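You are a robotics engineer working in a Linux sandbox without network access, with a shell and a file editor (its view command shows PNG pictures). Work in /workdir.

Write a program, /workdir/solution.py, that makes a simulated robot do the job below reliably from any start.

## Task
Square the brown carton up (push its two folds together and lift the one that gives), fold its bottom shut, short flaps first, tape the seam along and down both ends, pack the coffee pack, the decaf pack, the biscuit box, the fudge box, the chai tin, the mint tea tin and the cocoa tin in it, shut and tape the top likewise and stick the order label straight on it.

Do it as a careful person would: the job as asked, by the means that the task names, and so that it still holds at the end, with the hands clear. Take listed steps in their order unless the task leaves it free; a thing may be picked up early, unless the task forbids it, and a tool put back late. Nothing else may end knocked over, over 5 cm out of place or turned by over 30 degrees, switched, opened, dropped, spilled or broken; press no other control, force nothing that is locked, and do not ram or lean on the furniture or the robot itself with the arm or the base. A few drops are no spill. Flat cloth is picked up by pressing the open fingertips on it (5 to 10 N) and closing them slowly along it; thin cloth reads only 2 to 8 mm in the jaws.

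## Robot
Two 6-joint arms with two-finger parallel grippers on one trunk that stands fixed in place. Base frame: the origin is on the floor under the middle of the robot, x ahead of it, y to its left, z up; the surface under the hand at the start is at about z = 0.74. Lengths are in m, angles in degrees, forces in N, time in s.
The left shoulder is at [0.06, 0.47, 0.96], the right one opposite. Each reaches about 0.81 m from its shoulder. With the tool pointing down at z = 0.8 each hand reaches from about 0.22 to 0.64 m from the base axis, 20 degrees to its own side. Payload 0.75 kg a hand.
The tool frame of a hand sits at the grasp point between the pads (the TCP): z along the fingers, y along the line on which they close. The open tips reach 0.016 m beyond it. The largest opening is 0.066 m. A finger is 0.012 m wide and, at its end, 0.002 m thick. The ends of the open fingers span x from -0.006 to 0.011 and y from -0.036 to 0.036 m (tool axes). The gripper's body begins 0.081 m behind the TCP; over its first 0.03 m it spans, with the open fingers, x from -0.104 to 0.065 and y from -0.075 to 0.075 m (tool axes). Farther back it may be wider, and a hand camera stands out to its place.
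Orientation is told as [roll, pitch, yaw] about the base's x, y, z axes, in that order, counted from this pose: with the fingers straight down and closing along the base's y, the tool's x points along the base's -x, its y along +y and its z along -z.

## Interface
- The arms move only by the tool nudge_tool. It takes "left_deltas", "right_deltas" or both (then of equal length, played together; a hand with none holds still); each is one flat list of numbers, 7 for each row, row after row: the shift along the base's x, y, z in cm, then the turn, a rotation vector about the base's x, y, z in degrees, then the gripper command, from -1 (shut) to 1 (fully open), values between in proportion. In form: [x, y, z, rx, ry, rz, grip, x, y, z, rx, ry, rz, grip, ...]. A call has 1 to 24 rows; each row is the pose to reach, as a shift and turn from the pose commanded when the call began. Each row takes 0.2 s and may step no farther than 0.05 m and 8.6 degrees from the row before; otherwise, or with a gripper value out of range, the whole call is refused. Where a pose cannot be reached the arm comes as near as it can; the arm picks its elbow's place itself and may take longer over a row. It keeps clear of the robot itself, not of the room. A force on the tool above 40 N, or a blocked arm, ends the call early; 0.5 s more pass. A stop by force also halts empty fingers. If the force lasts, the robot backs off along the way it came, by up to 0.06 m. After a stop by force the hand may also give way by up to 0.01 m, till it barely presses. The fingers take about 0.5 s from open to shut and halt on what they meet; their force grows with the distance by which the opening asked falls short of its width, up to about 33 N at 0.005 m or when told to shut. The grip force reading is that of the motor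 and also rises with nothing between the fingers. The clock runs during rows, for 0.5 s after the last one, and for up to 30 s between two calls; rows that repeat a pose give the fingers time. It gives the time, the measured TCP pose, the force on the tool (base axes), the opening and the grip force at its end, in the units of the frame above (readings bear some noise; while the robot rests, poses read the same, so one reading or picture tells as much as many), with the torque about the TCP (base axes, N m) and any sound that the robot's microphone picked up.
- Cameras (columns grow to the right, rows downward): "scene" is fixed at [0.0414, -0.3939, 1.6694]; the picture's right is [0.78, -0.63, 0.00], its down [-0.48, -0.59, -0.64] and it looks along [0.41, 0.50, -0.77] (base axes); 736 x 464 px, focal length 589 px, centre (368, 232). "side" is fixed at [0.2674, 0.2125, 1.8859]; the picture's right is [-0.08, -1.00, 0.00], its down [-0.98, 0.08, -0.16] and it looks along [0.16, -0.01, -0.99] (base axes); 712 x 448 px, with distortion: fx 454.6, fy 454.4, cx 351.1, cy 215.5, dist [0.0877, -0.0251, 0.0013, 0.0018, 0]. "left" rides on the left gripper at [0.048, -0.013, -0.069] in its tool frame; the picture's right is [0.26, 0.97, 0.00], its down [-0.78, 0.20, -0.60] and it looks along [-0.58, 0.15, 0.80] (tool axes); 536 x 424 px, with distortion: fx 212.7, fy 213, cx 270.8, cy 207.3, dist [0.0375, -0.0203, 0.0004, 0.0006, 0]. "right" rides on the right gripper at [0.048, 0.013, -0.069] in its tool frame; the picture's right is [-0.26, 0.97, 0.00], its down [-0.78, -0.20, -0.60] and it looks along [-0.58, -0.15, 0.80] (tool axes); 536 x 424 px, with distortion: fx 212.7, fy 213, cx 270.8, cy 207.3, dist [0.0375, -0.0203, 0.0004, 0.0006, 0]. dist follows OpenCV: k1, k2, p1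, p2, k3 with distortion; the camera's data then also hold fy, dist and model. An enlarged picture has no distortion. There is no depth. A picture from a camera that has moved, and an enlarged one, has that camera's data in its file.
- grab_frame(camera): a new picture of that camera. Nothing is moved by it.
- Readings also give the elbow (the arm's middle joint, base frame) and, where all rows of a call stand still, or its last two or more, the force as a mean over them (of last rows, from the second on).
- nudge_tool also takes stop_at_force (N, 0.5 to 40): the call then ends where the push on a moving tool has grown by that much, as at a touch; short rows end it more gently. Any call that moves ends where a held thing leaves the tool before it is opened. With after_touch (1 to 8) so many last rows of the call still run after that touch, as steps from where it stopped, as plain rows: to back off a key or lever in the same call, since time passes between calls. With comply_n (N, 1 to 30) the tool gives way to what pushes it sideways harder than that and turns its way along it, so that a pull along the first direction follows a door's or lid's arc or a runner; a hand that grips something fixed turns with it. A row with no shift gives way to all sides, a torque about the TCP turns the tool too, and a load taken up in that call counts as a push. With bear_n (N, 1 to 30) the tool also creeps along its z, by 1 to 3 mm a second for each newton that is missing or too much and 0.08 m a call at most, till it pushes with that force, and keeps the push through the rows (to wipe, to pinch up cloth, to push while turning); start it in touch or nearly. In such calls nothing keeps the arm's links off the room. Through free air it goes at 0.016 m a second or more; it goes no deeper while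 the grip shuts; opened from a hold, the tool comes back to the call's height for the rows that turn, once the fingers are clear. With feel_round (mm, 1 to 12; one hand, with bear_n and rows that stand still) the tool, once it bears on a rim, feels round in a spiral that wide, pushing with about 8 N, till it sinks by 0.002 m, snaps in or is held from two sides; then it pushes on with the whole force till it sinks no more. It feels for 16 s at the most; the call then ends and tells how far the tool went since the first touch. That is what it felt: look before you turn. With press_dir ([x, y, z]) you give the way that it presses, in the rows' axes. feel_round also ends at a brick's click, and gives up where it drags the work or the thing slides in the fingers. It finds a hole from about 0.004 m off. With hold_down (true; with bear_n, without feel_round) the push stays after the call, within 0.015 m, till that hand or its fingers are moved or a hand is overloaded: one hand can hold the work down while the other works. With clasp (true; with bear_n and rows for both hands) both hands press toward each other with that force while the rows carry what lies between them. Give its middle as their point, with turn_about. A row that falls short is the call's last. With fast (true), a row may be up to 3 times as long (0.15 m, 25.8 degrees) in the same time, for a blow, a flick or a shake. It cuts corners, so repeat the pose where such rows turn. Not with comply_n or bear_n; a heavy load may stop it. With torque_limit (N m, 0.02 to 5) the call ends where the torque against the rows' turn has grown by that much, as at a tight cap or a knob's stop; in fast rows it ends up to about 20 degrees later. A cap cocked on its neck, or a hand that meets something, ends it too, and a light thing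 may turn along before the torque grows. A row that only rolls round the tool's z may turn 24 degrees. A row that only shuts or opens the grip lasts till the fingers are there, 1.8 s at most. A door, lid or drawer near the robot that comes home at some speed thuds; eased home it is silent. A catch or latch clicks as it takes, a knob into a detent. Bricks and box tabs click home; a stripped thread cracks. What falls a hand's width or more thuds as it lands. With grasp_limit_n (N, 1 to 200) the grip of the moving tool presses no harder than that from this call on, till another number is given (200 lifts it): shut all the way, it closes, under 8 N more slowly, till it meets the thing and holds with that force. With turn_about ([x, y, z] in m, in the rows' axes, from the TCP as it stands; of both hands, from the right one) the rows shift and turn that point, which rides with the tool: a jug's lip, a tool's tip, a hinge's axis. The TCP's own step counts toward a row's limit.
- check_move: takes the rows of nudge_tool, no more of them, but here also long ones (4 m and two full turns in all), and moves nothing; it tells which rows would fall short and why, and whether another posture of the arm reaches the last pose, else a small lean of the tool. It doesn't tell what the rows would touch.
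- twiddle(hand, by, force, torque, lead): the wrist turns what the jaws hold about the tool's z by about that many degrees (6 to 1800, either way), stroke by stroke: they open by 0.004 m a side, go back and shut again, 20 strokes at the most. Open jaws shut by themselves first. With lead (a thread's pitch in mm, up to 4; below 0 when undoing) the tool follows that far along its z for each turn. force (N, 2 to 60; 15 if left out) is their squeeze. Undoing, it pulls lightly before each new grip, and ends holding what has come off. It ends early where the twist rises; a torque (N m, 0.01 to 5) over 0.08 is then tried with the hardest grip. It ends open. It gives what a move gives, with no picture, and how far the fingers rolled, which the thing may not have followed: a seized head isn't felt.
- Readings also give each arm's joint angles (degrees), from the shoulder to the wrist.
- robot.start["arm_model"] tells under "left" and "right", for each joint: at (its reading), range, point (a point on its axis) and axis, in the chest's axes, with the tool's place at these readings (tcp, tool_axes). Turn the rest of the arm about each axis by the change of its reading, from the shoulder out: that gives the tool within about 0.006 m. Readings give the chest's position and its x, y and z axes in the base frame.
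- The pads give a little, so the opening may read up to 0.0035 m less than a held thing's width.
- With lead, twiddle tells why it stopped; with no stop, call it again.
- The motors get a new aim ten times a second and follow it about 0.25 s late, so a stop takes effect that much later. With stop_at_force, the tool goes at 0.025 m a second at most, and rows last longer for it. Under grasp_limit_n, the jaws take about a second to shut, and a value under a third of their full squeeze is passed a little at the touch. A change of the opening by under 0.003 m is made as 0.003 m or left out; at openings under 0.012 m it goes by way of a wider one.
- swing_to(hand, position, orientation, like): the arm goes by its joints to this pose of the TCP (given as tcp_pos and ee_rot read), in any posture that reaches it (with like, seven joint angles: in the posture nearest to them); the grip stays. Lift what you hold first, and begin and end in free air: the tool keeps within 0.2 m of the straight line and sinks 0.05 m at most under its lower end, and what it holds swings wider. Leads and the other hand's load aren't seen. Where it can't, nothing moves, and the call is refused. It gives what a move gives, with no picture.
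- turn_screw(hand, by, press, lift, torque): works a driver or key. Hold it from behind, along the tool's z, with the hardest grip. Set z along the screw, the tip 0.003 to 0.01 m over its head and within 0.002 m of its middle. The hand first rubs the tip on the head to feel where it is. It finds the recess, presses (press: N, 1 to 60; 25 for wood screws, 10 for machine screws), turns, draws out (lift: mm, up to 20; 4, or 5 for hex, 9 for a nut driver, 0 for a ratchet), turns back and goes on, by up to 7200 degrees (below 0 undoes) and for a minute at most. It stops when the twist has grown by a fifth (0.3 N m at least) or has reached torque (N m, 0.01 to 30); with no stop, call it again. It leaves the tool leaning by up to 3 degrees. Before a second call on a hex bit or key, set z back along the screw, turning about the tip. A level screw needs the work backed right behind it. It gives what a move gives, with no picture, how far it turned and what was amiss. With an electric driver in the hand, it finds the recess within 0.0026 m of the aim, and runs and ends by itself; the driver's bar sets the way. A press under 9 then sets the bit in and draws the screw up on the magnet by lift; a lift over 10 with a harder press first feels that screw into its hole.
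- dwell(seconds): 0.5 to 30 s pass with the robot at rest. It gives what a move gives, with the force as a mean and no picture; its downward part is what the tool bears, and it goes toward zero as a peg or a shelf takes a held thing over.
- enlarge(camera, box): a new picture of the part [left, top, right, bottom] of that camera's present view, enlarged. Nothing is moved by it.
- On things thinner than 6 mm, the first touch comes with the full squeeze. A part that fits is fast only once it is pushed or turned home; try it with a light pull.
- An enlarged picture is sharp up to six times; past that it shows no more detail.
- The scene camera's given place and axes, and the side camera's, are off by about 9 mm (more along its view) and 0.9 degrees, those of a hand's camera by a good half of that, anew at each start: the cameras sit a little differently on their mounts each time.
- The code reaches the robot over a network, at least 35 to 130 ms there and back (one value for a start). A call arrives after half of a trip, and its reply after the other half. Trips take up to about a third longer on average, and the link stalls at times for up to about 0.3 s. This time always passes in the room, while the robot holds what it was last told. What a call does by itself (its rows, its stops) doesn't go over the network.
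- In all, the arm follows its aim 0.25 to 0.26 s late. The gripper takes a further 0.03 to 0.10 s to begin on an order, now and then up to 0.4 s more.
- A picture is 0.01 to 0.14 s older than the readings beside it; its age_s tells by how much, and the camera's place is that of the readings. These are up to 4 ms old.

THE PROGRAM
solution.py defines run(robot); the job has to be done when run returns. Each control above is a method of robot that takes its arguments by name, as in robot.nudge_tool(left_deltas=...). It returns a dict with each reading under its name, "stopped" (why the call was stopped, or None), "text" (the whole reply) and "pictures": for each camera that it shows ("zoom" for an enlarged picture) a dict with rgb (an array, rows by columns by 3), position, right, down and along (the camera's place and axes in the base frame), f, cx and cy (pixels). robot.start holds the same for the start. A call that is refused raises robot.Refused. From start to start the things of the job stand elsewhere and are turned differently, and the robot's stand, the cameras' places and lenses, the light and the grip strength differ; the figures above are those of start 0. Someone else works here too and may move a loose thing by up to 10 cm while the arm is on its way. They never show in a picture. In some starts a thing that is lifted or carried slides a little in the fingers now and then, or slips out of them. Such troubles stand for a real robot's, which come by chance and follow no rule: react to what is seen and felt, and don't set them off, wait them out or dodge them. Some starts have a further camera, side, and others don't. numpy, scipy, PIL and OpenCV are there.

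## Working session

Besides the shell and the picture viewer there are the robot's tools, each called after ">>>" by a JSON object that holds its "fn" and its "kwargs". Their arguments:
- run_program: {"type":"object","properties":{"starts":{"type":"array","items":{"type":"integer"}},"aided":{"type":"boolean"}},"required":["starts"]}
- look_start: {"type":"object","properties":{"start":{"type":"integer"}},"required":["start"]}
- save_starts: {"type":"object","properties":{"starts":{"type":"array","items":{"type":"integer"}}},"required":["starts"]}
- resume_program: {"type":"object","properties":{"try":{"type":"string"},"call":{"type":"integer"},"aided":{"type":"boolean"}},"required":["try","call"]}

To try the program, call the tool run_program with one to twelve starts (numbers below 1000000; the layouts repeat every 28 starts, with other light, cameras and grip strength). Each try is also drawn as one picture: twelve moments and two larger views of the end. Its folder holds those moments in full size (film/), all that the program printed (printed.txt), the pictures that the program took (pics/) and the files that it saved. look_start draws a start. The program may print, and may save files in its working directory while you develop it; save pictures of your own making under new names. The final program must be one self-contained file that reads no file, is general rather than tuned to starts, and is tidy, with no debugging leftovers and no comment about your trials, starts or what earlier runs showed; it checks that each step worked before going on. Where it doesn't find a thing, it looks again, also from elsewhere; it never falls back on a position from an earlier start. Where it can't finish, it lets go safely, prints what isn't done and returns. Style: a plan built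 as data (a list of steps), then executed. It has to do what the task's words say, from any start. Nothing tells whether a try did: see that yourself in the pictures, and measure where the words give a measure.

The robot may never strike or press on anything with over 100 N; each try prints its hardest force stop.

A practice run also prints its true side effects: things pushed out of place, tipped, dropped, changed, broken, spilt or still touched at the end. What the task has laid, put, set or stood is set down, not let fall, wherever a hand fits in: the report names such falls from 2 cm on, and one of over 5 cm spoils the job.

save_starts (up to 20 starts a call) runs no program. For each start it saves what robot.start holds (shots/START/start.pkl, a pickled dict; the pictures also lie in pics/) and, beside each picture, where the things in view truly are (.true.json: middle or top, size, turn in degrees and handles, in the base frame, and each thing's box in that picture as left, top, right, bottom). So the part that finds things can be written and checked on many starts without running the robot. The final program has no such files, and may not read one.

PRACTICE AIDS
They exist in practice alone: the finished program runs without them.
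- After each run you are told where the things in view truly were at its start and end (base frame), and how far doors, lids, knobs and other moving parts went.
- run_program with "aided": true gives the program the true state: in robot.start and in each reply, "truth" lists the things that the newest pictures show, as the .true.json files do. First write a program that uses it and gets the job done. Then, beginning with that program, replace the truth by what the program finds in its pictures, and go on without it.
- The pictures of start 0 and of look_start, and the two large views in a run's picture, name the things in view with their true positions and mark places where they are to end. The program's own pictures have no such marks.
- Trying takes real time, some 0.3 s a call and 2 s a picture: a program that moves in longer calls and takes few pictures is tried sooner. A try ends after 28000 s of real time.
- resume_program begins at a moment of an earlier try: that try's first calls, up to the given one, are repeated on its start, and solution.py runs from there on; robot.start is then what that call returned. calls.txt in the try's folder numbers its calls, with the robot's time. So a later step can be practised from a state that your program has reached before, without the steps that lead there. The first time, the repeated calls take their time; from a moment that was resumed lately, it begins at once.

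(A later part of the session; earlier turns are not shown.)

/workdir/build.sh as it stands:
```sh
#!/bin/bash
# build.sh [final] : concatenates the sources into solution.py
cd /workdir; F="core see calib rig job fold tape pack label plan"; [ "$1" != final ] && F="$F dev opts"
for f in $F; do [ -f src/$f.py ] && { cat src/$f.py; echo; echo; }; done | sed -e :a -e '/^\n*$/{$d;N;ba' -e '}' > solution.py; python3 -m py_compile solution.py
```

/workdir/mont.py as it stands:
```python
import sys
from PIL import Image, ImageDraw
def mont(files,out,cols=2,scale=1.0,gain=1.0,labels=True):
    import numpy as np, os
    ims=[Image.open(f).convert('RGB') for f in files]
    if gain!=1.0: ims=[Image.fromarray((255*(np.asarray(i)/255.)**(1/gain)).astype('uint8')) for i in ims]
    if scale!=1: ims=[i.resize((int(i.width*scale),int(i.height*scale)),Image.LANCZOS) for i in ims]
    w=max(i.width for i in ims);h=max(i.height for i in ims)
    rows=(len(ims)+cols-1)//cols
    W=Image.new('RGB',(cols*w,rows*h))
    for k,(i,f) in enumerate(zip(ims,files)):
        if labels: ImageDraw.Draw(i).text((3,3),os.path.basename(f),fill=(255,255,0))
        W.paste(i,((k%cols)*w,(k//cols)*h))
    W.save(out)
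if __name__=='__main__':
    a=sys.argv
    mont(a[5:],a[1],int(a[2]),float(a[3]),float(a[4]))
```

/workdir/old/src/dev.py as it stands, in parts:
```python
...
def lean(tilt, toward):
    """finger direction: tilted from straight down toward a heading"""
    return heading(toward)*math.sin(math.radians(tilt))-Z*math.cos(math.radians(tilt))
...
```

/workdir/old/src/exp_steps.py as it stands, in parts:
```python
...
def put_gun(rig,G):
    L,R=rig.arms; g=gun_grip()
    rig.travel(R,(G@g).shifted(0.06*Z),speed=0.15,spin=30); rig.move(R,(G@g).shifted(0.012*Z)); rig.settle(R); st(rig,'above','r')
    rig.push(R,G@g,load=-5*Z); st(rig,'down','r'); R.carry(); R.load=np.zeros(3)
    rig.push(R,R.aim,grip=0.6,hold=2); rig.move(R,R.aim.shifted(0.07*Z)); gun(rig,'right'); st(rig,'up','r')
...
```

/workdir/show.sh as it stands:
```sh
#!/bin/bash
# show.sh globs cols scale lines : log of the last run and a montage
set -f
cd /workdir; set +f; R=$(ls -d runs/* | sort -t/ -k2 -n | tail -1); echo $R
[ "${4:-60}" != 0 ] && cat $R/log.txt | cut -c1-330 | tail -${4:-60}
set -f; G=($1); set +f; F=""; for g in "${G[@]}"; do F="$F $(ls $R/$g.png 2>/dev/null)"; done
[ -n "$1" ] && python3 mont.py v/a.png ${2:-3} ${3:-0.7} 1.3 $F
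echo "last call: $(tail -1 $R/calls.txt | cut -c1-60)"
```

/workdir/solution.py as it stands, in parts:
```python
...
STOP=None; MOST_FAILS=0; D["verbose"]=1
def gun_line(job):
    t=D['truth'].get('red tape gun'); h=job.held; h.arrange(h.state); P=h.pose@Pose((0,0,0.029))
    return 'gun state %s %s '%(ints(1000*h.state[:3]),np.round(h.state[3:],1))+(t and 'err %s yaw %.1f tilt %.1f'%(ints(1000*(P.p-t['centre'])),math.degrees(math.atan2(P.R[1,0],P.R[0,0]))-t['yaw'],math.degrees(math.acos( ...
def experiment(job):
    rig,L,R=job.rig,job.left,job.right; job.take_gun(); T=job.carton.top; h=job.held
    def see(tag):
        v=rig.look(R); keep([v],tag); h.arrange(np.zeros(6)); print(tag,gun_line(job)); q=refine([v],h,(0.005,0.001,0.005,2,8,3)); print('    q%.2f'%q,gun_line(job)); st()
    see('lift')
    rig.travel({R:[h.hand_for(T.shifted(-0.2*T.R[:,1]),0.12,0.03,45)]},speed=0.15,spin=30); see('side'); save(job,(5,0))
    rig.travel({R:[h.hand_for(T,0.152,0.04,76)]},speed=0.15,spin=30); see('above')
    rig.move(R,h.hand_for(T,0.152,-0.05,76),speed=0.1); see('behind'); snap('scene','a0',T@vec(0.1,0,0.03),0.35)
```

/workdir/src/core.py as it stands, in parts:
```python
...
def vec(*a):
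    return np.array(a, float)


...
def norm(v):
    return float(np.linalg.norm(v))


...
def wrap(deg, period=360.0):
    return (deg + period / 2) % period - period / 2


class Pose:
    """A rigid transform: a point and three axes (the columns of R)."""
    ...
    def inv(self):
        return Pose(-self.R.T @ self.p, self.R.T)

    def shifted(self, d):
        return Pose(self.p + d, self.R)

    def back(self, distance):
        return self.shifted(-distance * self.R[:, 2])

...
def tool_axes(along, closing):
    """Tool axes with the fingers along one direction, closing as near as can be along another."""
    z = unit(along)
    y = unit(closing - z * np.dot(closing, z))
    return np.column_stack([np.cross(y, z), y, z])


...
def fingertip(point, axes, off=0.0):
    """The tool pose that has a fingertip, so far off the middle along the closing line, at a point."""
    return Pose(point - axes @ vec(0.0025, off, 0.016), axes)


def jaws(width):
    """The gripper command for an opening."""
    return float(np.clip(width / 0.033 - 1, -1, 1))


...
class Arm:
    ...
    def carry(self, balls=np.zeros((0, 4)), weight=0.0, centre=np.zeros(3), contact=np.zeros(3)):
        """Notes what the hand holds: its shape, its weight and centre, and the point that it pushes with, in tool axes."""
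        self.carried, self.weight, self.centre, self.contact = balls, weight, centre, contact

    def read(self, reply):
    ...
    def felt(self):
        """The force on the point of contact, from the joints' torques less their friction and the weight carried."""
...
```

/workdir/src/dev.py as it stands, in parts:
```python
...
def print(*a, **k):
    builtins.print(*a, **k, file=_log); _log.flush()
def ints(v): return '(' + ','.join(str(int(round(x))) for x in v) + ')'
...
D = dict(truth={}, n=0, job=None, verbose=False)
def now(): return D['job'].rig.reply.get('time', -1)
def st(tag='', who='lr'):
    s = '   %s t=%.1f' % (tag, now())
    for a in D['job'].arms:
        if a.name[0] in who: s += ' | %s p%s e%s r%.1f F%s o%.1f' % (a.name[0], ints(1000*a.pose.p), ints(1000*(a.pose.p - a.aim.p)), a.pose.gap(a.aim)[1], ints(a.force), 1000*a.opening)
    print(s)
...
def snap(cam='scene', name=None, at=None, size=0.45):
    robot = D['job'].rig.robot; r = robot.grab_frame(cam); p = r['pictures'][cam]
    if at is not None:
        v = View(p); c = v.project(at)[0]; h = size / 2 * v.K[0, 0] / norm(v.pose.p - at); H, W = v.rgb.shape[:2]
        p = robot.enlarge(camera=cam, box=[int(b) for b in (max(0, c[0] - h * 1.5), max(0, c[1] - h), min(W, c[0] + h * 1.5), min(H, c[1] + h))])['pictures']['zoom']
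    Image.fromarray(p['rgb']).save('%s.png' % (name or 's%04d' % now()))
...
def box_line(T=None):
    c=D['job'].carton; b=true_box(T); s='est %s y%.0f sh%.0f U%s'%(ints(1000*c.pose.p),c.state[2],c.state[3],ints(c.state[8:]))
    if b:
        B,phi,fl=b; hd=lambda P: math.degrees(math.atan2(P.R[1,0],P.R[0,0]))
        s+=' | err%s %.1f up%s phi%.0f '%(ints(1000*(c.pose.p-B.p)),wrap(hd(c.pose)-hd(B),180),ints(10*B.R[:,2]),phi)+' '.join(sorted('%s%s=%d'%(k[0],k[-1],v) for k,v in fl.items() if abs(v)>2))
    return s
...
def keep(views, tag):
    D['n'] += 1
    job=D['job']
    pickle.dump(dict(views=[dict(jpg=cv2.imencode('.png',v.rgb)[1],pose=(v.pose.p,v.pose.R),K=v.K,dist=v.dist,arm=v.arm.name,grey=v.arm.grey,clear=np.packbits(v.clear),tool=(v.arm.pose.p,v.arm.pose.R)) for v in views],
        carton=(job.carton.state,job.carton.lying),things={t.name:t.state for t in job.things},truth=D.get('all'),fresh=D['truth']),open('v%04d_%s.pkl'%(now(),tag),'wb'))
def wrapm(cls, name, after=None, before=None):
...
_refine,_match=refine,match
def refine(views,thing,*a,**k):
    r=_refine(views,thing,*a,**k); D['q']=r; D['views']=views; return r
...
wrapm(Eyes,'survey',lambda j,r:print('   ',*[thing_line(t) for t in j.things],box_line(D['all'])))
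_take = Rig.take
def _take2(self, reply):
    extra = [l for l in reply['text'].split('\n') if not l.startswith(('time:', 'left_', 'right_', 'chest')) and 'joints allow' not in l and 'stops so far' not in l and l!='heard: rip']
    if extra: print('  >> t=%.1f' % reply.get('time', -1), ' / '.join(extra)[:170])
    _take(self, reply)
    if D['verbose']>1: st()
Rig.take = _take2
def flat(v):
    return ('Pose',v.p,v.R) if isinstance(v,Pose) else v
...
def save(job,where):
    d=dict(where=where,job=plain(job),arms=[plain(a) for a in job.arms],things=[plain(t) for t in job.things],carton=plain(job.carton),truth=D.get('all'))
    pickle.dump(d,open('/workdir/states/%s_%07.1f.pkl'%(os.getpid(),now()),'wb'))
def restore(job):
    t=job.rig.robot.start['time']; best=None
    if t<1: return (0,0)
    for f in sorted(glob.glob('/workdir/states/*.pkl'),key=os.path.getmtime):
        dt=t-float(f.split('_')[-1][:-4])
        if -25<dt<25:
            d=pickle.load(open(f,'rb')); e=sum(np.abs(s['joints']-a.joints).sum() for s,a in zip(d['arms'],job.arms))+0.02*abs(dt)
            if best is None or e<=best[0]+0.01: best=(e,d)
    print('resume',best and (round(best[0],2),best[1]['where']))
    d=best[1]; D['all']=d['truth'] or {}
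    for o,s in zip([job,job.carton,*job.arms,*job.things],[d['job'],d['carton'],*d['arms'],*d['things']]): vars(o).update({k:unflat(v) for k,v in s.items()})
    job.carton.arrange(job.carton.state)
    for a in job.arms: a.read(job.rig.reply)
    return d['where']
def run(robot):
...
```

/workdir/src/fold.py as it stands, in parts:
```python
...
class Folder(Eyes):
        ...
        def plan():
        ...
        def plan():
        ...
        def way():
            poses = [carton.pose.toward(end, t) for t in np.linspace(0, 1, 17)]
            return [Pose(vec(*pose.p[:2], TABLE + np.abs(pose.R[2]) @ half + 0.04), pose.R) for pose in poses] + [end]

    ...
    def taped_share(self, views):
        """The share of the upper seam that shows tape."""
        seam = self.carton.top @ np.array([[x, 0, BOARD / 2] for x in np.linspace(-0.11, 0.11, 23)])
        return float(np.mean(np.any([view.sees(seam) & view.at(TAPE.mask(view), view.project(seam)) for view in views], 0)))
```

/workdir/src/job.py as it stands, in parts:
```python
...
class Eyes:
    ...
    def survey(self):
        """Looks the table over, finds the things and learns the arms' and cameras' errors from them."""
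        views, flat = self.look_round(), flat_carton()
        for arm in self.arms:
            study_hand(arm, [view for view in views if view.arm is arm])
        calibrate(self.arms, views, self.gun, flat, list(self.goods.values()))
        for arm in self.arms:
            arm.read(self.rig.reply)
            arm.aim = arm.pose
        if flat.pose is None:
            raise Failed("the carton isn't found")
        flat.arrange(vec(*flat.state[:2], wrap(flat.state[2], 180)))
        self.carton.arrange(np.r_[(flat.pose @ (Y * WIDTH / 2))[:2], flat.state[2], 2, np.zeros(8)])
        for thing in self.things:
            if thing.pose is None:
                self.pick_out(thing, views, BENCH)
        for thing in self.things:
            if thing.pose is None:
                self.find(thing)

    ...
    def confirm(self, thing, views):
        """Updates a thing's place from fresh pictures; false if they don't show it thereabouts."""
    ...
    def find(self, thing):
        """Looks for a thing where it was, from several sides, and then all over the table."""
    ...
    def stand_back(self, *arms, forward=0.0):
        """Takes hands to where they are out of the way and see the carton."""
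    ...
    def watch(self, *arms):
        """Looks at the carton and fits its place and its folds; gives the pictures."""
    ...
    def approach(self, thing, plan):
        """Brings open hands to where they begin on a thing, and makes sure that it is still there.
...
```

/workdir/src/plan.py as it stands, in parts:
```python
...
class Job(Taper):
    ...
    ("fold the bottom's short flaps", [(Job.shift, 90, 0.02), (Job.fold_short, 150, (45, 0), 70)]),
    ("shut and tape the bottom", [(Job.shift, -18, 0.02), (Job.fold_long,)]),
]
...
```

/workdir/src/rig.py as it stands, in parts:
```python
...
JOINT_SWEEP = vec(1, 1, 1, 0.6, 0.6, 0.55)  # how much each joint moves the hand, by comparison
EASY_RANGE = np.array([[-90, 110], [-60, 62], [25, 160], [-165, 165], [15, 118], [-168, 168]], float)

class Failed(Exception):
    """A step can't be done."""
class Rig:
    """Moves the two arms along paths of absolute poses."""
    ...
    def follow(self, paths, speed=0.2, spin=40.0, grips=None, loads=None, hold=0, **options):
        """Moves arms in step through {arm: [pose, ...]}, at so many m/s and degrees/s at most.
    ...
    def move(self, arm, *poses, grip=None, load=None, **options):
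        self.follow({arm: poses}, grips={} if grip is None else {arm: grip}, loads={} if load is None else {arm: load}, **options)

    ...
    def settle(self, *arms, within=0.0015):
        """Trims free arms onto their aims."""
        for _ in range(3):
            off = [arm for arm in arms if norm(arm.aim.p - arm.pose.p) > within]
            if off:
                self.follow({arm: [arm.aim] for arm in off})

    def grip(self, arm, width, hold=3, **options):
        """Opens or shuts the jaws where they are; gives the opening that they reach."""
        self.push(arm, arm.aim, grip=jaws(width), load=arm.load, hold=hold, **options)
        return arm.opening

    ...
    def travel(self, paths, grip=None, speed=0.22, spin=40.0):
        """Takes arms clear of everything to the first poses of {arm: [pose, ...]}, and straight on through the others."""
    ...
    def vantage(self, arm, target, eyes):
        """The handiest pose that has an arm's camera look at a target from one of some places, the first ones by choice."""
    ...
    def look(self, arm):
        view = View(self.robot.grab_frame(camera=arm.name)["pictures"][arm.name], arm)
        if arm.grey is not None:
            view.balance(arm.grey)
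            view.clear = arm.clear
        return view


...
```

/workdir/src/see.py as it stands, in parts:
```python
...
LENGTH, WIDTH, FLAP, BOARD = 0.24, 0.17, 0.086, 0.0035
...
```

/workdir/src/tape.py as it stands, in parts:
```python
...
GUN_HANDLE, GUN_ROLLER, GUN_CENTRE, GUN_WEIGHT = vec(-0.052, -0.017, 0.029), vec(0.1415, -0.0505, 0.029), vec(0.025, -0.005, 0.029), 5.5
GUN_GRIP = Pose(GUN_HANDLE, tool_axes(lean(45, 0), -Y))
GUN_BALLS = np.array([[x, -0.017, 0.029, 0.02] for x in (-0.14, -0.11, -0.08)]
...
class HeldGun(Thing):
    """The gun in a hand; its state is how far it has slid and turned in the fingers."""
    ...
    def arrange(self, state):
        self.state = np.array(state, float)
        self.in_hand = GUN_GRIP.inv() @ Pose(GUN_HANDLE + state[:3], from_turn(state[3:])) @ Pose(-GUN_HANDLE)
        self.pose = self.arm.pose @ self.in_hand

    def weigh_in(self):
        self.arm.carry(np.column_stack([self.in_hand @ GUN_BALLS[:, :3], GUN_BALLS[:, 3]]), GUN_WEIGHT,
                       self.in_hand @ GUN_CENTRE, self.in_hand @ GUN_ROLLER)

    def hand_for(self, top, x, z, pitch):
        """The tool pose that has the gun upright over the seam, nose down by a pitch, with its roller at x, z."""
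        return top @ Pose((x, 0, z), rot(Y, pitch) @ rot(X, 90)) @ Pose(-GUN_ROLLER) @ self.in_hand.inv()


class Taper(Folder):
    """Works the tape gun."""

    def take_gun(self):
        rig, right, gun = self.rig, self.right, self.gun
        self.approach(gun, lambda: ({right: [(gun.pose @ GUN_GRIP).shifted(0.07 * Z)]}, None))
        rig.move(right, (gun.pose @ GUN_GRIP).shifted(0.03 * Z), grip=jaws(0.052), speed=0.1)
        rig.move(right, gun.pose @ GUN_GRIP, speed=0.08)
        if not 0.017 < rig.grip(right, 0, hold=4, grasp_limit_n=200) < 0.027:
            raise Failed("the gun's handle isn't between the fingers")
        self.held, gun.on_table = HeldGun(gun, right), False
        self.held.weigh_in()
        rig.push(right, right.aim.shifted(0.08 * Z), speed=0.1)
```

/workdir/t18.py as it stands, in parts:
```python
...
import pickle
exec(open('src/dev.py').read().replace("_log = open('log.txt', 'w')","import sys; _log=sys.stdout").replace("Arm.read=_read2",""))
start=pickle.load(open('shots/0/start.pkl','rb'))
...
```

```bash
cd /workdir; sed -i 's/\[25, 160\], \[-165, 165\]/[50, 160], [-165, 165]/' src/rig.py; python3 - <<'EOF'
s=open('src/tape.py').read()
s=s[:s.index('class Taper')]+'''class Taper(Folder):
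    """Works the tape gun."""

    def take_gun(self):
        rig, right, gun = self.rig, self.right, self.gun
        self.approach(gun, lambda: ({right: [(gun.pose @ GUN_GRIP).shifted(0.07 * Z)]}, None))
        rig.move(right, (gun.pose @ GUN_GRIP).shifted(0.03 * Z), grip=jaws(0.052), speed=0.1)
        rig.move(right, gun.pose @ GUN_GRIP, speed=0.08)
        if not 0.017 < rig.grip(right, 0, hold=4, grasp_limit_n=200) < 0.027:
            raise Failed("the gun's handle isn't between the fingers")
        self.held, gun.on_table = HeldGun(gun, right), False
        self.held.weigh_in()
        rig.push(right, right.aim.shifted(0.08 * Z), speed=0.1)
        self.check_gun()

    def check_gun(self):
        """Sees how far the gun has slid and swung in the fingers."""
        views, held, fits = [self.rig.look(self.right)], self.held, []
        known = held.state
        for slide in (0, 0.008, -0.008, 0.016):
            for swing in (0, 7, -7, -14):
                held.arrange(known + vec(slide, 0, 0, 0, swing, 0))
                fits.append((refine(views, held, (0.01, 0.001, 0.005, 1.5, 8, 2)), held.state))
        fit, state = max(fits, key=lambda fit: fit[0])
        held.arrange(state if fit > 0.5 else known)
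        held.weigh_in()
        if fit <= 0.5:
            raise Failed("the gun isn't in the hand as it should be")

    def roll(self, way, normal, force):
        """Rolls the gun through points (x, z, pitch) on a face of the carton, and keeps up the force with which it presses."""
        rig, left, right, top = self.rig, self.left, self.right, self.carton.top
        normal, extra = top.R @ normal, 0.0
        for point in way:
            push = -(force + extra) * normal
            rig.follow({right: [self.held.hand_for(top, *point)], left: [self.holding]}, speed=0.06, spin=25, touching=self.arms,
                       loads={right: push, left: -16 * Z - 0.3 * push * vec(1, 1, 0)})
            if force:
                extra = np.clip(extra + 0.5 * (force - right.felt() @ normal), -3, 3)

    def tape(self, depth):
        """Runs the tape up the far end, along the seam and down the near end, and cuts it there."""
        rig, left, right, top = self.rig, self.left, self.right, self.carton.top
        at, wall = lambda *point: self.held.hand_for(top, *point), LENGTH / 2 + BOARD + ROLLER
        along = lambda *xs: [(x, ROLLER + BOARD / 2, np.interp(x, [-0.115, 0.115], [35, 60])) for x in xs]
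        rig.travel({right: [at(wall + 0.03, 0.0, 72)]}, speed=0.15, spin=30)
        self.check_gun()
        rig.move(right, at(wall + 0.014, -0.055, 76), speed=0.1)
        rig.settle(right, within=0.003)
        rig.sounds.clear()
        self.roll([(wall, -0.055, 76), (wall, -0.055, 76), (wall, -0.032, 73), (wall, -0.012, 70)], X, 7)
        if "rip" not in rig.sounds:
            raise Failed("the tape doesn't take on the far end")
        self.roll([(wall, -0.004, 69), (wall, 0.02, 65), (0.112, 0.02, 60)], X, 0)
        self.check_gun()
        self.roll(along(0.11, 0.11, 0.085, 0.06, 0.04), Z, 9)
        self.holding = top @ fingertip(vec(-0.02, 0.062, 0), tool_axes(lean(45, -90), -X))
        rig.move(left, left.aim.shifted(0.02 * Z), self.holding.shifted(0.03 * Z + 0.02 * top.R[:, 1]), self.holding.shifted(0.012 * Z), speed=0.1)
        self.roll(along(0.04, 0.01, -0.02, -0.05, -0.08, -0.112), Z, 9)
        self.roll([(-0.118, 0.016, 34), (-wall - 0.01, 0.016, 33), (-wall - 0.009, -0.012, 30)], X, 0)
        self.check_gun()
        self.roll([(-wall, -0.012, 30), (-wall, -0.014, 30), (-wall, -0.03, 30), (-wall, -depth, 30)], -X, 7)
        for pitch in (38, 46, 54, 60, 66):
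            if "snap" not in rig.sounds:
                self.roll([(-wall, -depth, pitch)], -X, 4)
        rig.move(right, at(-wall - 0.03, -depth, 50), at(-wall - 0.03, 0.04, 50), speed=0.1)
        if "snap" not in rig.sounds:
            raise Failed("the tape isn't cut")
'''
s=s.replace("GUN_GRIP = ","ROLLER = 0.012  # its radius\nGUN_GRIP = ")
open('src/tape.py','w').write(s)
s=open('src/dev.py').read()
s=s.replace("_take = Rig.take",'''def gun_line(job):
    t=D['truth'].get('red tape gun'); h=job.held; h.arrange(h.state); P=h.pose@Pose((0,0,0.029))
    return 'gun %s %s '%(ints(1000*h.state[:3]),np.round(h.state[3:],1))+(t and 'err %s yaw %.1f tilt %.1f'%(ints(1000*job.carton.top.R.T@(P.p-t['centre'])),wrap(math.degrees(math.atan2(P.R[1,0],P.R[0,0]))-t['yaw']),math.degrees(math.acos(P.R[2,2]))-t['tilt']) or '')
def _cg(j,r):
    q=_refine(D['views'],j.held,(0.01,0.001,0.005,1.5,8,2)); print('   check t=%.0f q%.2f'%(now(),q),gun_line(j)); keep(D['views'],'gun')
wrapm(Taper,'check_gun',_cg)
def roller_line(j):
    R,T=j.right,j.carton.top; P=T.inv()@R.pose@j.held.in_hand
    return 'roller %s tilt %.1f skew %.1f pitch %.0f F%s load %.1f o%.1f left %s'%(ints(1000*(P@GUN_ROLLER)),math.degrees(P.R[2,2]),math.degrees(P.R[0,2]),math.degrees(math.asin(-P.R[2,0])),ints(T.R.T@R.felt()),norm(R.load),1000*R.opening,ints(1000*(j.left.pose.p-j.left.aim.p)))
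_take = Rig.take''')
s=s.replace("    if D['verbose']>1: st()\n","    if D['verbose']>1: st()\n    if D['verbose'] and D.get('taping'): print('     t=%.1f'%now(),roller_line(D['job']),'rip' if 'rip' in reply['text'] else '')\n")
s=s.replace("def _cg(","wrapm(Taper,'tape',lambda j,r,*a:D.update(taping=0),lambda j,*a:D.update(taping=1))\ndef _cg(")
s=s.replace("truth=D.get('all'))\n    pickle.dump(d,open('/workdir/states","truth=D.get('all'),held=job.held.state if getattr(job,'held',None) else None)\n    pickle.dump(d,open('/workdir/states")
s=s.replace("    return d['where']","    if d.get('held') is not None: job.held=HeldGun(job.gun,job.right); job.held.arrange(d['held'])\n    return d['where']")
open('src/dev.py','w').write(s)
s=open('src/plan.py').read()
s=s.replace("(Job.fold_long,)]),","(Job.fold_long,), (Job.take_gun,), (Job.tape, 0.055)]),")
open('src/plan.py','w').write(s)
EOF
cat > src/opts.py <<'EOF'
STOP=None; MOST_FAILS=0; D["verbose"]=1
def experiment(job):
    T=job.carton.top
    try: job.take_gun(); job.tape(0.055)
    finally: snap('scene','a0',T.p,0.4); snap('scene','a1'); print(box_line())
EOF
./build.sh
```

```text
(no output)
```

>>> {"fn": "resume_program", "kwargs": {"try": "113_start0", "call": 91, "aided": true}}

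```text
start 0: the program ran to its end; ended at 242 s after 48 calls; force stops 0; side effects: tp carton front bottom is still touched; tp gun is still touched; picture: runs/115_start0/film.png
truly, at the start (base frame, m): brown carton middle [0.45, 0.115, 0.742], turned -90.0 degrees; coffee pack middle [0.34, 0.4, 0.757], turned 113.0 degrees; brown carton inside top [0.405, 0.115, 0.828], turned -90.0 degrees; decaf pack middle [0.501, 0.296, 0.757], turned -92.0 degrees; biscuit box middle [0.618, 0.315, 0.755], turned -50.0 degrees; fudge box middle [0.638, 0.139, 0.754], turned 56.0 degrees; chai tin middle [0.518, 0.513, 0.758], turned -165.0 degrees; mint tea tin middle [0.341, 0.506, 0.758], turned -32.0 degrees; cocoa tin middle [0.457, 0.405, 0.758], turned -176.0 degrees; order label middle [0.695, -0.27, 0.815], turned -90.0 degrees; brown carton back bottom flap middle [0.356, -0.055, 0.752], turned to 0.0 degrees (shut 90.0, open 0.0); brown carton front bottom flap middle [0.356, 0.115, 0.742], turned to 0.0 degrees (shut 90.0, open 0.0); brown carton left bottom flap middle [0.36, 0.15, 0.749], turned to 0.0 degrees (shut 90.0, open 0.0); brown carton back wall middle [0.45, -0.055, 0.752], turned to 178.0 degrees (shut 90.0, open 0.0); brown carton left wall middle [0.45, 0.15, 0.749], turned to 2.0 degrees (shut 90.0, open 0.0); brown carton right wall middle [0.45, -0.09, 0.745], turned to 2.0 degrees (shut 90.0, open 0.0)
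truly, at the end (base frame, m): brown carton middle [0.43, 0.03, 0.876], turned 162.0 degrees; coffee pack middle [0.34, 0.4, 0.757], turned 113.0 degrees; brown carton inside top [0.404, -0.053, 0.921], turned 162.0 degrees; decaf pack middle [0.505, 0.316, 0.757], turned -92.0 degrees; biscuit box middle [0.618, 0.315, 0.755], turned -50.0 degrees; fudge box middle [0.638, 0.139, 0.754], turned 56.0 degrees; chai tin middle [0.518, 0.513, 0.758], turned -165.0 degrees; mint tea tin middle [0.341, 0.506, 0.758], turned -32.0 degrees; cocoa tin middle [0.457, 0.405, 0.758], turned -176.0 degrees; order label middle [0.695, -0.27, 0.815], turned -90.0 degrees; brown carton front bottom flap middle [0.417, -0.011, 0.927], turned to 90.4 degrees (shut 90.0, open 0.0); red tape gun middle [0.189, 0.024, 1.118], turned -19.0 degrees; brown carton right bottom flap middle [0.325, -0.029, 0.922], turned to 92.1 degrees (shut 90.0, open 0.0); brown carton back bottom flap middle [0.384, -0.092, 0.927], turned to 90.3 degrees (shut 90.0, open 0.0); brown carton left bottom flap middle [0.476, -0.074, 0.921], turned to 93.5 degrees (shut 90.0, open 0.0); brown carton right wall middle [0.284, -0.015, 0.876], turned to 87.7 degrees (shut 90.0, open 0.0)
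truly, parts that move: brown carton back bottom flap turns from 90 (shut) to 0 (open) degrees: 0 at the start, 0 to 90.3 on the way, 90.3 at the end; brown carton front bottom flap turns from 90 (shut) to 0 (open) degrees: 0 at the start, 0 to 90.4 on the way, 90.4 at the end; brown carton left bottom flap turns from 90 (shut) to 0 (open) degrees: 0 at the start, 0 to 93.5 on the way, 93.5 at the end; brown carton back wall turns from 90 (shut) to 0 (open) degrees: 178 at the start, 92.3 to 178 on the way, 92.3 at the end; brown carton left wall turns from 90 (shut) to 0 (open) degrees: 2 at the start, 2 to 2 on the way, 2 at the end; brown carton right wall turns from 90 (shut) to 0 (open) degrees: 2 at the start, 2 to 87.7 on the way, 87.7 at the end; brown carton right bottom flap turns from 90 (shut) to 0 (open) degrees: 92.1 at the start, 92.1 to 92.1 on the way, 92.1 at the end
```

```bash
cd /workdir; ./show.sh 'a?' 2 0.9 70
```

```text
runs/115_start0
resume (np.float64(0.0), (5, 0))
   confirm True q0.92 tape(-6,0,1)
   check t=190 q0.77 gun (1,0,3) [-0.   9.2  1.2] err (-6,-3,1) yaw 0.7 tilt -0.3
     t=193.7 roller (424,-288,30) tilt 39.0 skew -13.0 pitch 9 F(-2,-3,2) load 0.0 o21.8 left (0,3,2) 
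     t=197.1 roller (166,9,-7) tilt -1.0 skew 1.6 pitch 73 F(-3,-3,-4) load 0.0 o21.8 left (0,3,2) 
   check t=197 q0.81 gun (3,-2,5) [-0.2  9.2  1.2] err (-4,-6,-1) yaw 0.9 tilt 0.0
     t=198.7 roller (150,0,-67) tilt 0.4 skew 0.1 pitch 77 F(4,4,2) load 0.0 o21.8 left (0,3,2) 
     t=199.5 roller (151,-1,-55) tilt 0.1 skew -0.3 pitch 76 F(1,-1,5) load 0.0 o21.8 left (0,3,2) 
     t=200.8 roller (133,2,-54) tilt -0.0 skew 1.2 pitch 76 F(10,2,8) load 7.0 o21.8 left (0,3,2) 
     t=201.7 roller (133,2,-54) tilt -0.0 skew 1.2 pitch 76 F(8,3,7) load 5.7 o21.8 left (0,3,2) 
     t=202.9 roller (131,3,-32) tilt 0.2 skew 1.5 pitch 73 F(4,-2,6) load 5.3 o21.8 left (0,3,2) rip
     t=204.0 roller (129,6,-13) tilt 0.7 skew 2.7 pitch 70 F(5,-2,3) load 6.9 o21.8 left (0,3,2) 
     t=205.2 roller (135,3,-1) tilt 0.4 skew 0.5 pitch 69 F(0,-2,4) load 0.0 o21.8 left (0,3,2) 
     t=206.4 roller (135,3,23) tilt 0.1 skew 0.2 pitch 65 F(-2,-1,6) load 0.0 o21.8 left (0,3,2) 
     t=208.0 roller (110,3,24) tilt 0.1 skew 0.1 pitch 60 F(4,7,0) load 0.0 o21.8 left (0,3,2) 
   check t=208 q0.77 gun (4,-1,5) [0.2 9.1 1.7] err (-4,-5,-1) yaw 0.8 tilt 0.1
     t=209.6 roller (108,-2,13) tilt 0.7 skew 0.1 pitch 59 F(3,6,5) load 9.0 o21.8 left (0,3,2) rip
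     t=210.4 roller (107,-2,13) tilt 0.7 skew 0.1 pitch 59 F(2,5,7) load 11.0 o21.8 left (0,3,2) 
     t=211.7 roller (88,-5,13) tilt 1.4 skew 0.6 pitch 56 F(3,6,6) load 12.0 o21.8 left (0,3,2) rip
     t=212.9 roller (59,-3,13) tilt 1.3 skew 0.5 pitch 54 F(1,4,8) load 12.0 o21.8 left (0,3,2) rip
     t=214.1 roller (38,-6,13) tilt 1.7 skew 0.3 pitch 51 F(0,3,9) load 12.0 o21.8 left (0,3,2) rip
     t=217.4 roller (38,-7,13) tilt 1.7 skew 0.2 pitch 52 F(1,3,8) load 12.0 o21.8 left (-1,-1,-1) 
     t=219.2 roller (38,-7,13) tilt 1.6 skew -0.0 pitch 52 F(1,2,5) load 9.0 o21.8 left (-1,-2,5) 
     t=220.6 roller (5,-4,13) tilt 1.3 skew 0.2 pitch 49 F(0,1,6) load 11.1 o21.8 left (-1,-2,5) rip
     t=222.1 roller (-23,-7,14) tilt 2.0 skew 0.5 pitch 45 F(1,0,6) load 12.0 o21.8 left (-1,-2,5) rip
     t=223.5 roller (-53,-7,14) tilt 1.6 skew 0.2 pitch 42 F(1,-2,5) load 12.0 o21.8 left (-1,-2,5) rip
     t=225.0 roller (-84,-7,14) tilt 2.1 skew 0.4 pitch 38 F(2,-3,5) load 12.0 o21.8 left (-1,-2,5) rip
     t=226.7 roller (-130,-7,4) tilt 1.1 skew -0.3 pitch 37 F(1,-3,1) load 12.0 o21.8 left (-1,-2,5) rip
     t=228.2 roller (-120,1,30) tilt -0.7 skew -0.2 pitch 33 F(2,-4,-1) load 0.0 o21.8 left (-1,-2,5) 
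     t=229.5 roller (-147,3,31) tilt -0.6 skew 0.5 pitch 32 F(2,-4,-1) load 0.0 o21.8 left (-1,-2,5) 
     t=230.9 roller (-144,1,1) tilt -0.5 skew 0.2 pitch 29 F(0,1,1) load 0.0 o21.8 left (-1,-2,5) 
   check t=231 q0.67 gun (8,-2,4) [-0.2  9.3  0.3] err (-4,-5,1) yaw 0.5 tilt 0.2
     t=232.5 roller (-128,1,3) tilt -1.3 skew -0.8 pitch 28 F(-10,3,4) load 7.0 o21.8 left (-5,-4,5) rip
     t=233.3 roller (-128,1,2) tilt -1.3 skew -0.9 pitch 28 F(-5,3,2) load 5.5 o21.8 left (-5,-4,5) 
     t=234.4 roller (-128,3,-2) tilt -1.1 skew 0.3 pitch 27 F(-7,2,7) load 6.2 o21.8 left (-5,-4,5) 
     t=235.6 roller (-130,4,-33) tilt -1.9 skew -0.0 pitch 28 F(-4,2,3) load 6.4 o22.2 left (-5,-4,5) rip
     t=236.9 roller (-129,0,-43) tilt -0.6 skew -0.5 pitch 36 F(-5,4,2) load 4.0 o21.8 left (-5,-4,5) 
     t=238.2 roller (-129,1,-43) tilt -0.7 skew -0.9 pitch 44 F(-4,4,3) load 4.0 o21.8 left (-5,-4,5) 
  >> t=239.5 heard: snap
     t=239.5 roller (-130,0,-45) tilt -0.6 skew -0.6 pitch 52 F(-3,3,1) load 4.0 o21.8 left (-5,-4,5) 
     t=241.8 roller (-166,3,53) tilt -0.7 skew 0.4 pitch 49 F(2,-5,-1) load 0.0 o21.8 left (-5,-4,5) 
est (394,-53,877) y-19 sh92 U(90,89,88,91) | err(-7,-2,1) -1.6 up(0,0,-10) phi88 bB=90 fB=90 lB=94 rB=92
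last call: 139 242.4 s grab_frame
```

View /workdir/v/a.png

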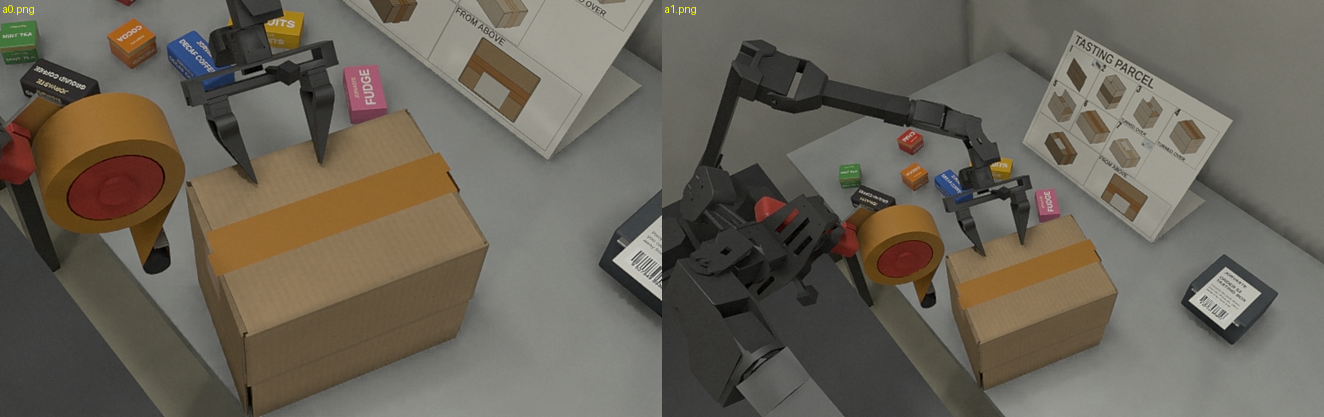

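```bash
cd /workdir; python3 - <<'EOF'
s=open('src/tape.py').read()
a=s.index('    def roll(self')
s=s[:a]+'''    def put_gun(self):
        """Lays the gun back where it was found."""
        rig, right, gun = self.rig, self.right, self.gun
        if gun.on_table and np.all(np.abs(wrap(gun.state - self.gun_home)) < (0.02, 0.02, 15)):
            return
        self.take_gun()
        gun.arrange(self.gun_home)
        over = lambda height: (gun.pose @ self.held.in_hand.inv()).shifted(height * Z)
        rig.travel({right: [over(0.06)]}, speed=0.15, spin=30)
        self.check_gun()
        rig.move(right, over(0.012), speed=0.1)
        rig.settle(right, within=0.003)
        right.carry()
        rig.push(right, over(0.0), hold=1)
        gun.on_table = True
        rig.grip(right, 0.052, hold=2)
        rig.move(right, right.aim.shifted(0.07 * Z), grip=1)
        if not self.confirm(gun, [rig.look(right)]):
            self.find(gun)

    def roll(self, way, normal=Z, force=0.0, extra=0.0):
        """Rolls the gun through points (x, z, pitch) on a face of the carton; gives the extra load that keeps up the force."""
        rig, left, right, top = self.rig, self.left, self.right, self.carton.top
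        for point in way:
            push = -(force + extra) * top.R @ normal
            rig.follow({right: [self.held.hand_for(top, *point)], left: [self.holding]}, speed=0.06, spin=25, touching=self.arms,
                       loads={right: push, left: -16 * Z - 0.3 * push * vec(1, 1, 0)})
            extra = np.clip(extra + 0.5 * (force - right.felt() @ top.R @ normal), -0.3 * force, 0.3 * force + 4 * normal[2]) if force else 0.0
        return extra

    def hop(self, *way):
        """Takes the gun through the air to its next face."""
        self.rig.move(self.right, *[self.held.hand_for(self.carton.top, *point) for point in way], speed=0.08, spin=25)
        self.check_gun()
        self.rig.move(self.right, self.held.hand_for(self.carton.top, *way[-1]))
        self.rig.settle(self.right, within=0.003)

    def tape(self, depth):
        """Runs the tape up the far end, along the seam and down the near end, and cuts it there."""
        rig, left, right, top = self.rig, self.left, self.right, self.carton.top
        wall, along = LENGTH / 2 + BOARD + ROLLER, lambda *xs: [(x, ROLLER + BOARD / 2, np.interp(x, [-0.115, 0.115], [35, 60])) for x in xs]
        rig.travel({right: [self.held.hand_for(top, wall + 0.03, 0.0, 72)]}, speed=0.15, spin=30)
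        for force in (7, 8, 9.5):
            self.hop((wall + 0.02, -0.055, 76))
            rig.sounds.clear()
            self.roll([(wall, -0.055, 76), (wall, -0.055, 76), (wall, -0.032, 73), (wall, -0.012, 70)], X, force)
            if "rip" in rig.sounds:
                break
            self.roll([(wall + 0.02, -0.012, 70)])
        else:
            raise Failed("the tape doesn't take on the far end")
        self.roll([(wall + 0.002, -0.004, 69)])
        self.hop((wall + 0.002, 0.022, 65), (0.112, 0.022, 60))
        extra = self.roll(along(0.11, 0.11, 0.085, 0.06, 0.04), Z, 9, 2)
        self.holding = top @ fingertip(vec(-0.02, 0.062, 0), tool_axes(lean(45, -90), -X))
        rig.move(left, left.aim.shifted(0.02 * Z), self.holding.shifted(0.03 * Z + 0.02 * top.R[:, 1]), self.holding.shifted(0.012 * Z), speed=0.1)
        self.roll(along(0.04, 0.01, -0.02, -0.05, -0.08, -0.104), Z, 9, extra)
        self.roll([(-0.116, 0.018, 34)])
        self.hop((-wall - 0.012, 0.018, 33), (-wall - 0.012, -0.014, 30))
        self.roll([(-wall, -0.014, 30), (-wall, -0.016, 30), (-wall, -0.032, 30), (-wall, -depth, 30)], -X, 7)
        for pitch in (38, 46, 54, 60, 66):
            if "snap" not in rig.sounds:
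                self.roll([(-wall, -depth, pitch)], -X, 4)
        self.roll([(-wall - 0.03, -depth, 50)])
        rig.move(right, self.held.hand_for(top, -wall - 0.03, 0.04, 50), speed=0.1)
        if "snap" not in rig.sounds:
            raise Failed("the tape isn't cut")
        rig.move(left, left.aim.shifted(0.02 * Z), left.aim.back(0.08).shifted(0.03 * Z))
'''
s=s.replace('''        self.approach(gun, lambda: ({right: [(gun.pose @ GUN_GRIP)''','''        if not gun.on_table:
            return
        self.approach(gun, lambda: ({right: [(gun.pose @ GUN_GRIP)''')
open('src/tape.py','w').write(s)
s=open('src/job.py').read()
s=s.replace('''            if thing.pose is None:
                self.find(thing)

    def pick_out''','''            if thing.pose is None:
                self.find(thing)
        self.gun_home = self.gun.state

    def pick_out''')
open('src/job.py','w').write(s)
EOF
cat > src/opts.py <<'EOF'
STOP=None; MOST_FAILS=0; D["verbose"]=1
def ends(job):
    rig,top=job.rig,job.carton.top; V=[]
    for end in (1,-1):
        target=top@vec(end*0.1235,0,-0.025)
        for arm in (job.right,job.left):
            pose=rig.vantage(arm,target,[top@vec(end*x,arm.side*y,z) for x,y,z in ((0.25,0.06,0.12),(0.22,0.1,0.1),(0.2,0.1,0.16))])
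            print(end,arm.name,pose and ints(1000*pose.p))
            if pose:
                rig.travel({arm:[pose,pose]},grip=1); v=rig.look(arm); V.append(v); Image.fromarray(v.rgb).save('b%d.png'%len(V)); job.stand_back(arm)
    keep(V,'ends')
def experiment(job):
    T=job.carton.top; job.gun_home=job.gun.state
    try: job.take_gun(); job.tape(0.055); job.put_gun(); print(job.taped_share(job.watch())); ends(job); save(job,(6,0)); print('STEP',now())
    finally: snap('scene','a0',T.p,0.4); snap('scene','a1'); print(box_line())
EOF
./build.sh
```

```text
(no output)
```

>>> {"fn": "resume_program", "kwargs": {"try": "113_start6", "call": 90, "aided": true}}

```text
start 6: the program ran to its end; ended at 299 s after 71 calls; force stops 0; side effects: none; picture: runs/116_start6/film.png
truly, at the start (base frame, m): brown carton middle [0.5, -0.035, 0.742], turned -90.0 degrees; coffee pack middle [0.401, 0.21, 0.757], turned 21.0 degrees; brown carton inside top [0.455, -0.035, 0.828], turned -90.0 degrees; decaf pack middle [0.561, 0.382, 0.757], turned -132.0 degrees; biscuit box middle [0.56, 0.18, 0.755], turned -88.0 degrees; fudge box middle [0.663, 0.158, 0.754], turned 84.0 degrees; chai tin middle [0.681, 0.352, 0.758], turned -111.0 degrees; mint tea tin middle [0.443, 0.369, 0.758], turned 122.0 degrees; cocoa tin middle [0.357, 0.319, 0.758], turned 59.0 degrees; order label middle [0.745, -0.42, 0.815], turned -90.0 degrees; brown carton front bottom flap middle [0.406, -0.035, 0.742], turned to 0.0 degrees (shut 90.0, open 0.0); brown carton left bottom flap middle [0.41, 0.0, 0.749], turned to 0.0 degrees (shut 90.0, open 0.0); brown carton back bottom flap middle [0.406, -0.205, 0.752], turned to 0.0 degrees (shut 90.0, open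 0.0); brown carton left wall middle [0.5, 0.0, 0.749], turned to 2.0 degrees (shut 90.0, open 0.0); brown carton back wall middle [0.5, -0.205, 0.752], turned to 178.0 degrees (shut 90.0, open 0.0); brown carton left top flap middle [0.59, 0.0, 0.749], turned to 0.0 degrees (shut 90.0, open 0.0)
truly, at the end (base frame, m): brown carton middle [0.436, 0.028, 0.876], turned 163.0 degrees; coffee pack middle [0.401, 0.21, 0.757], turned 21.0 degrees; brown carton inside top [0.41, -0.055, 0.921], turned 163.0 degrees; decaf pack middle [0.561, 0.382, 0.757], turned -132.0 degrees; biscuit box middle [0.56, 0.18, 0.755], turned -88.0 degrees; fudge box middle [0.663, 0.158, 0.754], turned 84.0 degrees; chai tin middle [0.681, 0.352, 0.758], turned -111.0 degrees; mint tea tin middle [0.443, 0.369, 0.758], turned 122.0 degrees; cocoa tin middle [0.357, 0.319, 0.758], turned 59.0 degrees; order label middle [0.745, -0.42, 0.815], turned -90.0 degrees; brown carton back bottom flap middle [0.391, -0.094, 0.927], turned to 90.3 degrees (shut 90.0, open 0.0); brown carton front bottom flap middle [0.423, -0.013, 0.927], turned to 90.3 degrees (shut 90.0, open 0.0); brown carton back wall middle [0.378, -0.136, 0.876], turned to 92.3 degrees (shut 90.0, open 0.0); brown carton right bottom flap middle [0.331, -0.032, 0.922], turned to 91.9 degrees (shut 90.0, open 0.0); brown carton left bottom flap middle [0.483, -0.076, 0.921], turned to 93.4 degrees (shut 90.0, open 0.0); brown carton right wall middle [0.29, -0.018, 0.876], turned to 87.7 degrees (shut 90.0, open 0.0)
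truly, parts that move: brown carton front bottom flap turns from 90 (shut) to 0 (open) degrees: 0 at the start, 0 to 90.4 on the way, 90.3 at the end; brown carton left bottom flap turns from 90 (shut) to 0 (open) degrees: 0 at the start, 0 to 154.7 on the way, 93.4 at the end; brown carton back bottom flap turns from 90 (shut) to 0 (open) degrees: 0 at the start, -0.7 to 90.3 on the way, 90.3 at the end; brown carton left wall turns from 90 (shut) to 0 (open) degrees: 2 at the start, 2 to 135 on the way, 87.7 at the end; brown carton back wall turns from 90 (shut) to 0 (open) degrees: 178 at the start, 45 to 178 on the way, 92.3 at the end; brown carton left top flap turns from 90 (shut) to 0 (open) degrees: 0 at the start, 0 to 0 on the way, -0 at the end; brown carton front top flap turns from 90 (shut) to 0 (open) degrees: 0 at the start, 0 to 2.2 on the way, 2 at the end; brown carton back top flap turns from 90 (shut) to 0 (open) degrees: 0 at the start, -0.6 to 0.8 on the way, 0.4 at the end
```

```bash
cd /workdir; ./show.sh 'a? b?' 3 0.7 80
```

```text
runs/116_start6
resume (np.float64(0.1), (5, 0))
   confirm True q0.89 tape(-6,1,1)
   check t=194 q0.79 gun (0,0,3) [0.3 9.3 0.6] err (-7,-2,2) yaw 1.2 tilt 0.1
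     t=199.3 roller (247,-12,246) tilt -2.2 skew -56.9 pitch 19 F(0,0,-1) load 0.0 o21.8 left (1,5,0) 
     t=204.6 roller (170,6,-6) tilt -0.9 skew 1.5 pitch 72 F(-3,-4,-3) load 0.0 o21.8 left (1,5,0) 
     t=206.0 roller (155,0,-66) tilt 0.3 skew 0.1 pitch 77 F(3,5,-1) load 0.0 o21.8 left (1,5,0) 
   check t=206 q0.81 gun (1,-1,5) [0.3 9.2 0.4] err (-10,-5,0) yaw 0.1 tilt -0.4
     t=207.3 roller (157,0,-55) tilt 0.2 skew 0.4 pitch 76 F(-1,-1,2) load 0.0 o21.8 left (1,5,0) 
     t=208.5 roller (132,3,-54) tilt 0.0 skew 1.0 pitch 76 F(9,3,8) load 7.0 o21.8 left (-1,5,1) 
     t=209.4 roller (132,3,-54) tilt -0.1 skew 0.8 pitch 76 F(8,4,3) load 6.2 o21.8 left (-1,5,1) 
     t=210.8 roller (130,2,-33) tilt 0.5 skew 1.3 pitch 73 F(3,-1,5) load 5.9 o21.8 left (-2,5,1) rip
     t=211.8 roller (126,6,-13) tilt 0.5 skew 2.7 pitch 70 F(4,-1,4) load 7.6 o22.1 left (-2,5,1) 
     t=213.1 roller (138,2,-2) tilt -0.0 skew 0.0 pitch 69 F(-2,-3,5) load 0.0 o21.8 left (-1,5,0) 
     t=214.7 roller (111,2,27) tilt 0.1 skew 0.0 pitch 60 F(3,6,1) load 0.0 o21.8 left (-1,5,0) 
   check t=215 q0.82 gun (2,-1,5) [0.7 9.2 0.9] err (-10,-5,0) yaw 0.2 tilt -0.0
     t=216.0 roller (115,0,22) tilt -0.0 skew -0.1 pitch 60 F(3,7,0) load 0.0 o21.8 left (-1,5,0) 
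     t=217.4 roller (108,-4,13) tilt 0.4 skew 0.4 pitch 59 F(3,6,7) load 11.0 o21.8 left (-1,5,0) rip
     t=218.3 roller (108,-4,13) tilt 0.4 skew 0.4 pitch 59 F(2,4,9) load 12.0 o21.8 left (-1,5,0) 
     t=219.5 roller (87,-7,12) tilt 1.2 skew 0.8 pitch 56 F(1,4,10) load 12.1 o21.8 left (-1,5,0) rip
     t=221.0 roller (61,-7,12) tilt 1.1 skew 0.6 pitch 54 F(1,3,8) load 11.6 o21.8 left (-1,5,0) rip
     t=222.3 roller (41,-7,12) tilt 1.4 skew 0.6 pitch 51 F(0,3,10) load 12.3 o21.8 left (-1,5,0) rip
     t=225.5 roller (41,-8,12) tilt 1.4 skew 0.5 pitch 51 F(1,2,9) load 12.3 o21.8 left (-2,0,-1) 
     t=227.4 roller (40,-8,12) tilt 1.4 skew 0.5 pitch 51 F(0,1,8) load 11.8 o21.8 left (0,-2,4) 
     t=228.9 roller (9,-8,12) tilt 1.2 skew 0.1 pitch 48 F(0,2,8) load 12.2 o21.8 left (0,-1,4) rip
     t=230.3 roller (-19,-9,12) tilt 1.8 skew 0.7 pitch 44 F(1,1,9) load 12.8 o21.8 left (-1,-1,4) rip
     t=231.8 roller (-52,-8,11) tilt 1.6 skew 0.5 pitch 41 F(1,-1,7) load 12.8 o21.8 left (-1,-1,4) rip
     t=233.3 roller (-81,-11,9) tilt 2.5 skew 0.5 pitch 38 F(3,-3,6) load 13.7 o21.8 left (-1,-1,4) rip
     t=234.5 roller (-105,-13,7) tilt 3.1 skew 0.6 pitch 35 F(2,-2,7) load 15.2 o22.1 left (-1,-1,4) rip
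     t=236.3 roller (-116,-3,27) tilt -0.7 skew -0.2 pitch 33 F(2,-4,-1) load 0.0 o21.8 left (-1,-1,4) 
     t=238.2 roller (-148,-2,-3) tilt -0.4 skew 0.3 pitch 29 F(0,2,2) load 0.0 o21.8 left (-1,-2,4) 
   check t=238 q0.71 gun (2,-2,5) [0.7 9.5 0.7] err (-9,-5,0) yaw 0.5 tilt 0.6
     t=239.5 roller (-146,-1,-11) tilt -0.3 skew 0.1 pitch 29 F(2,-2,-1) load 0.0 o21.8 left (-1,-2,4) 
     t=240.7 roller (-132,0,-13) tilt -0.5 skew -0.7 pitch 29 F(-8,5,3) load 7.0 o21.8 left (-4,-4,4) rip
     t=241.6 roller (-131,1,-16) tilt -0.7 skew -0.8 pitch 30 F(-7,2,4) load 6.4 o21.8 left (-4,-4,4) rip
     t=242.6 roller (-131,1,-29) tilt -0.9 skew -0.9 pitch 30 F(-4,2,2) load 6.2 o21.8 left (-4,-4,4) 
     t=243.7 roller (-130,-1,-51) tilt -0.8 skew -1.1 pitch 30 F(-7,2,4) load 7.5 o21.9 left (-5,-4,4) rip
     t=244.9 roller (-129,-1,-58) tilt -0.3 skew -1.5 pitch 38 F(-5,4,1) load 4.0 o22.1 left (-5,-3,4) 
  >> t=246.2 heard: snap
     t=246.2 roller (-128,-2,-58) tilt -0.0 skew -1.3 pitch 46 F(-5,4,3) load 4.0 o22.1 left (-5,-3,4) 
     t=247.3 roller (-168,-1,-59) tilt 0.3 skew -0.1 pitch 50 F(0,-2,0) load 0.0 o22.1 left (-3,-1,4) 
     t=249.1 roller (-165,1,36) tilt 0.3 skew -0.6 pitch 50 F(2,-4,-2) load 0.0 o22.1 left (-3,-1,4) 
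     t=251.5 roller (-166,1,37) tilt 0.2 skew -0.6 pitch 50 F(2,-4,-2) load 0.0 o22.1 left (4,0,-5) 
   check t=266 q0.76 gun (1,-1,2) [ 0.1  9.8 -0. ] err (-8,-2,2) yaw 0.8 tilt -0.0
   confirm True q0.91 tape(-6,1,1)
   watch t=276 m0.98 q0.84 n2 est (397,-55,877) y-18 sh91 U(86,88,90,90) | err(-10,-2,1) -0.6 up(0,0,-10) phi88 bB=90 fB=90 lB=93 rB=92
1.0
1 right (521,-186,971)
1 left None
-1 right (219,-37,1015)
-1 left (247,49,1009)
STEP 298.1
est (397,-55,877) y-18 sh91 U(86,88,90,90) | err(-10,-2,1) -0.6 up(0,0,-10) phi88 bB=90 fB=90 lB=93 rB=92
last call: 161 298.8 s grab_frame
```

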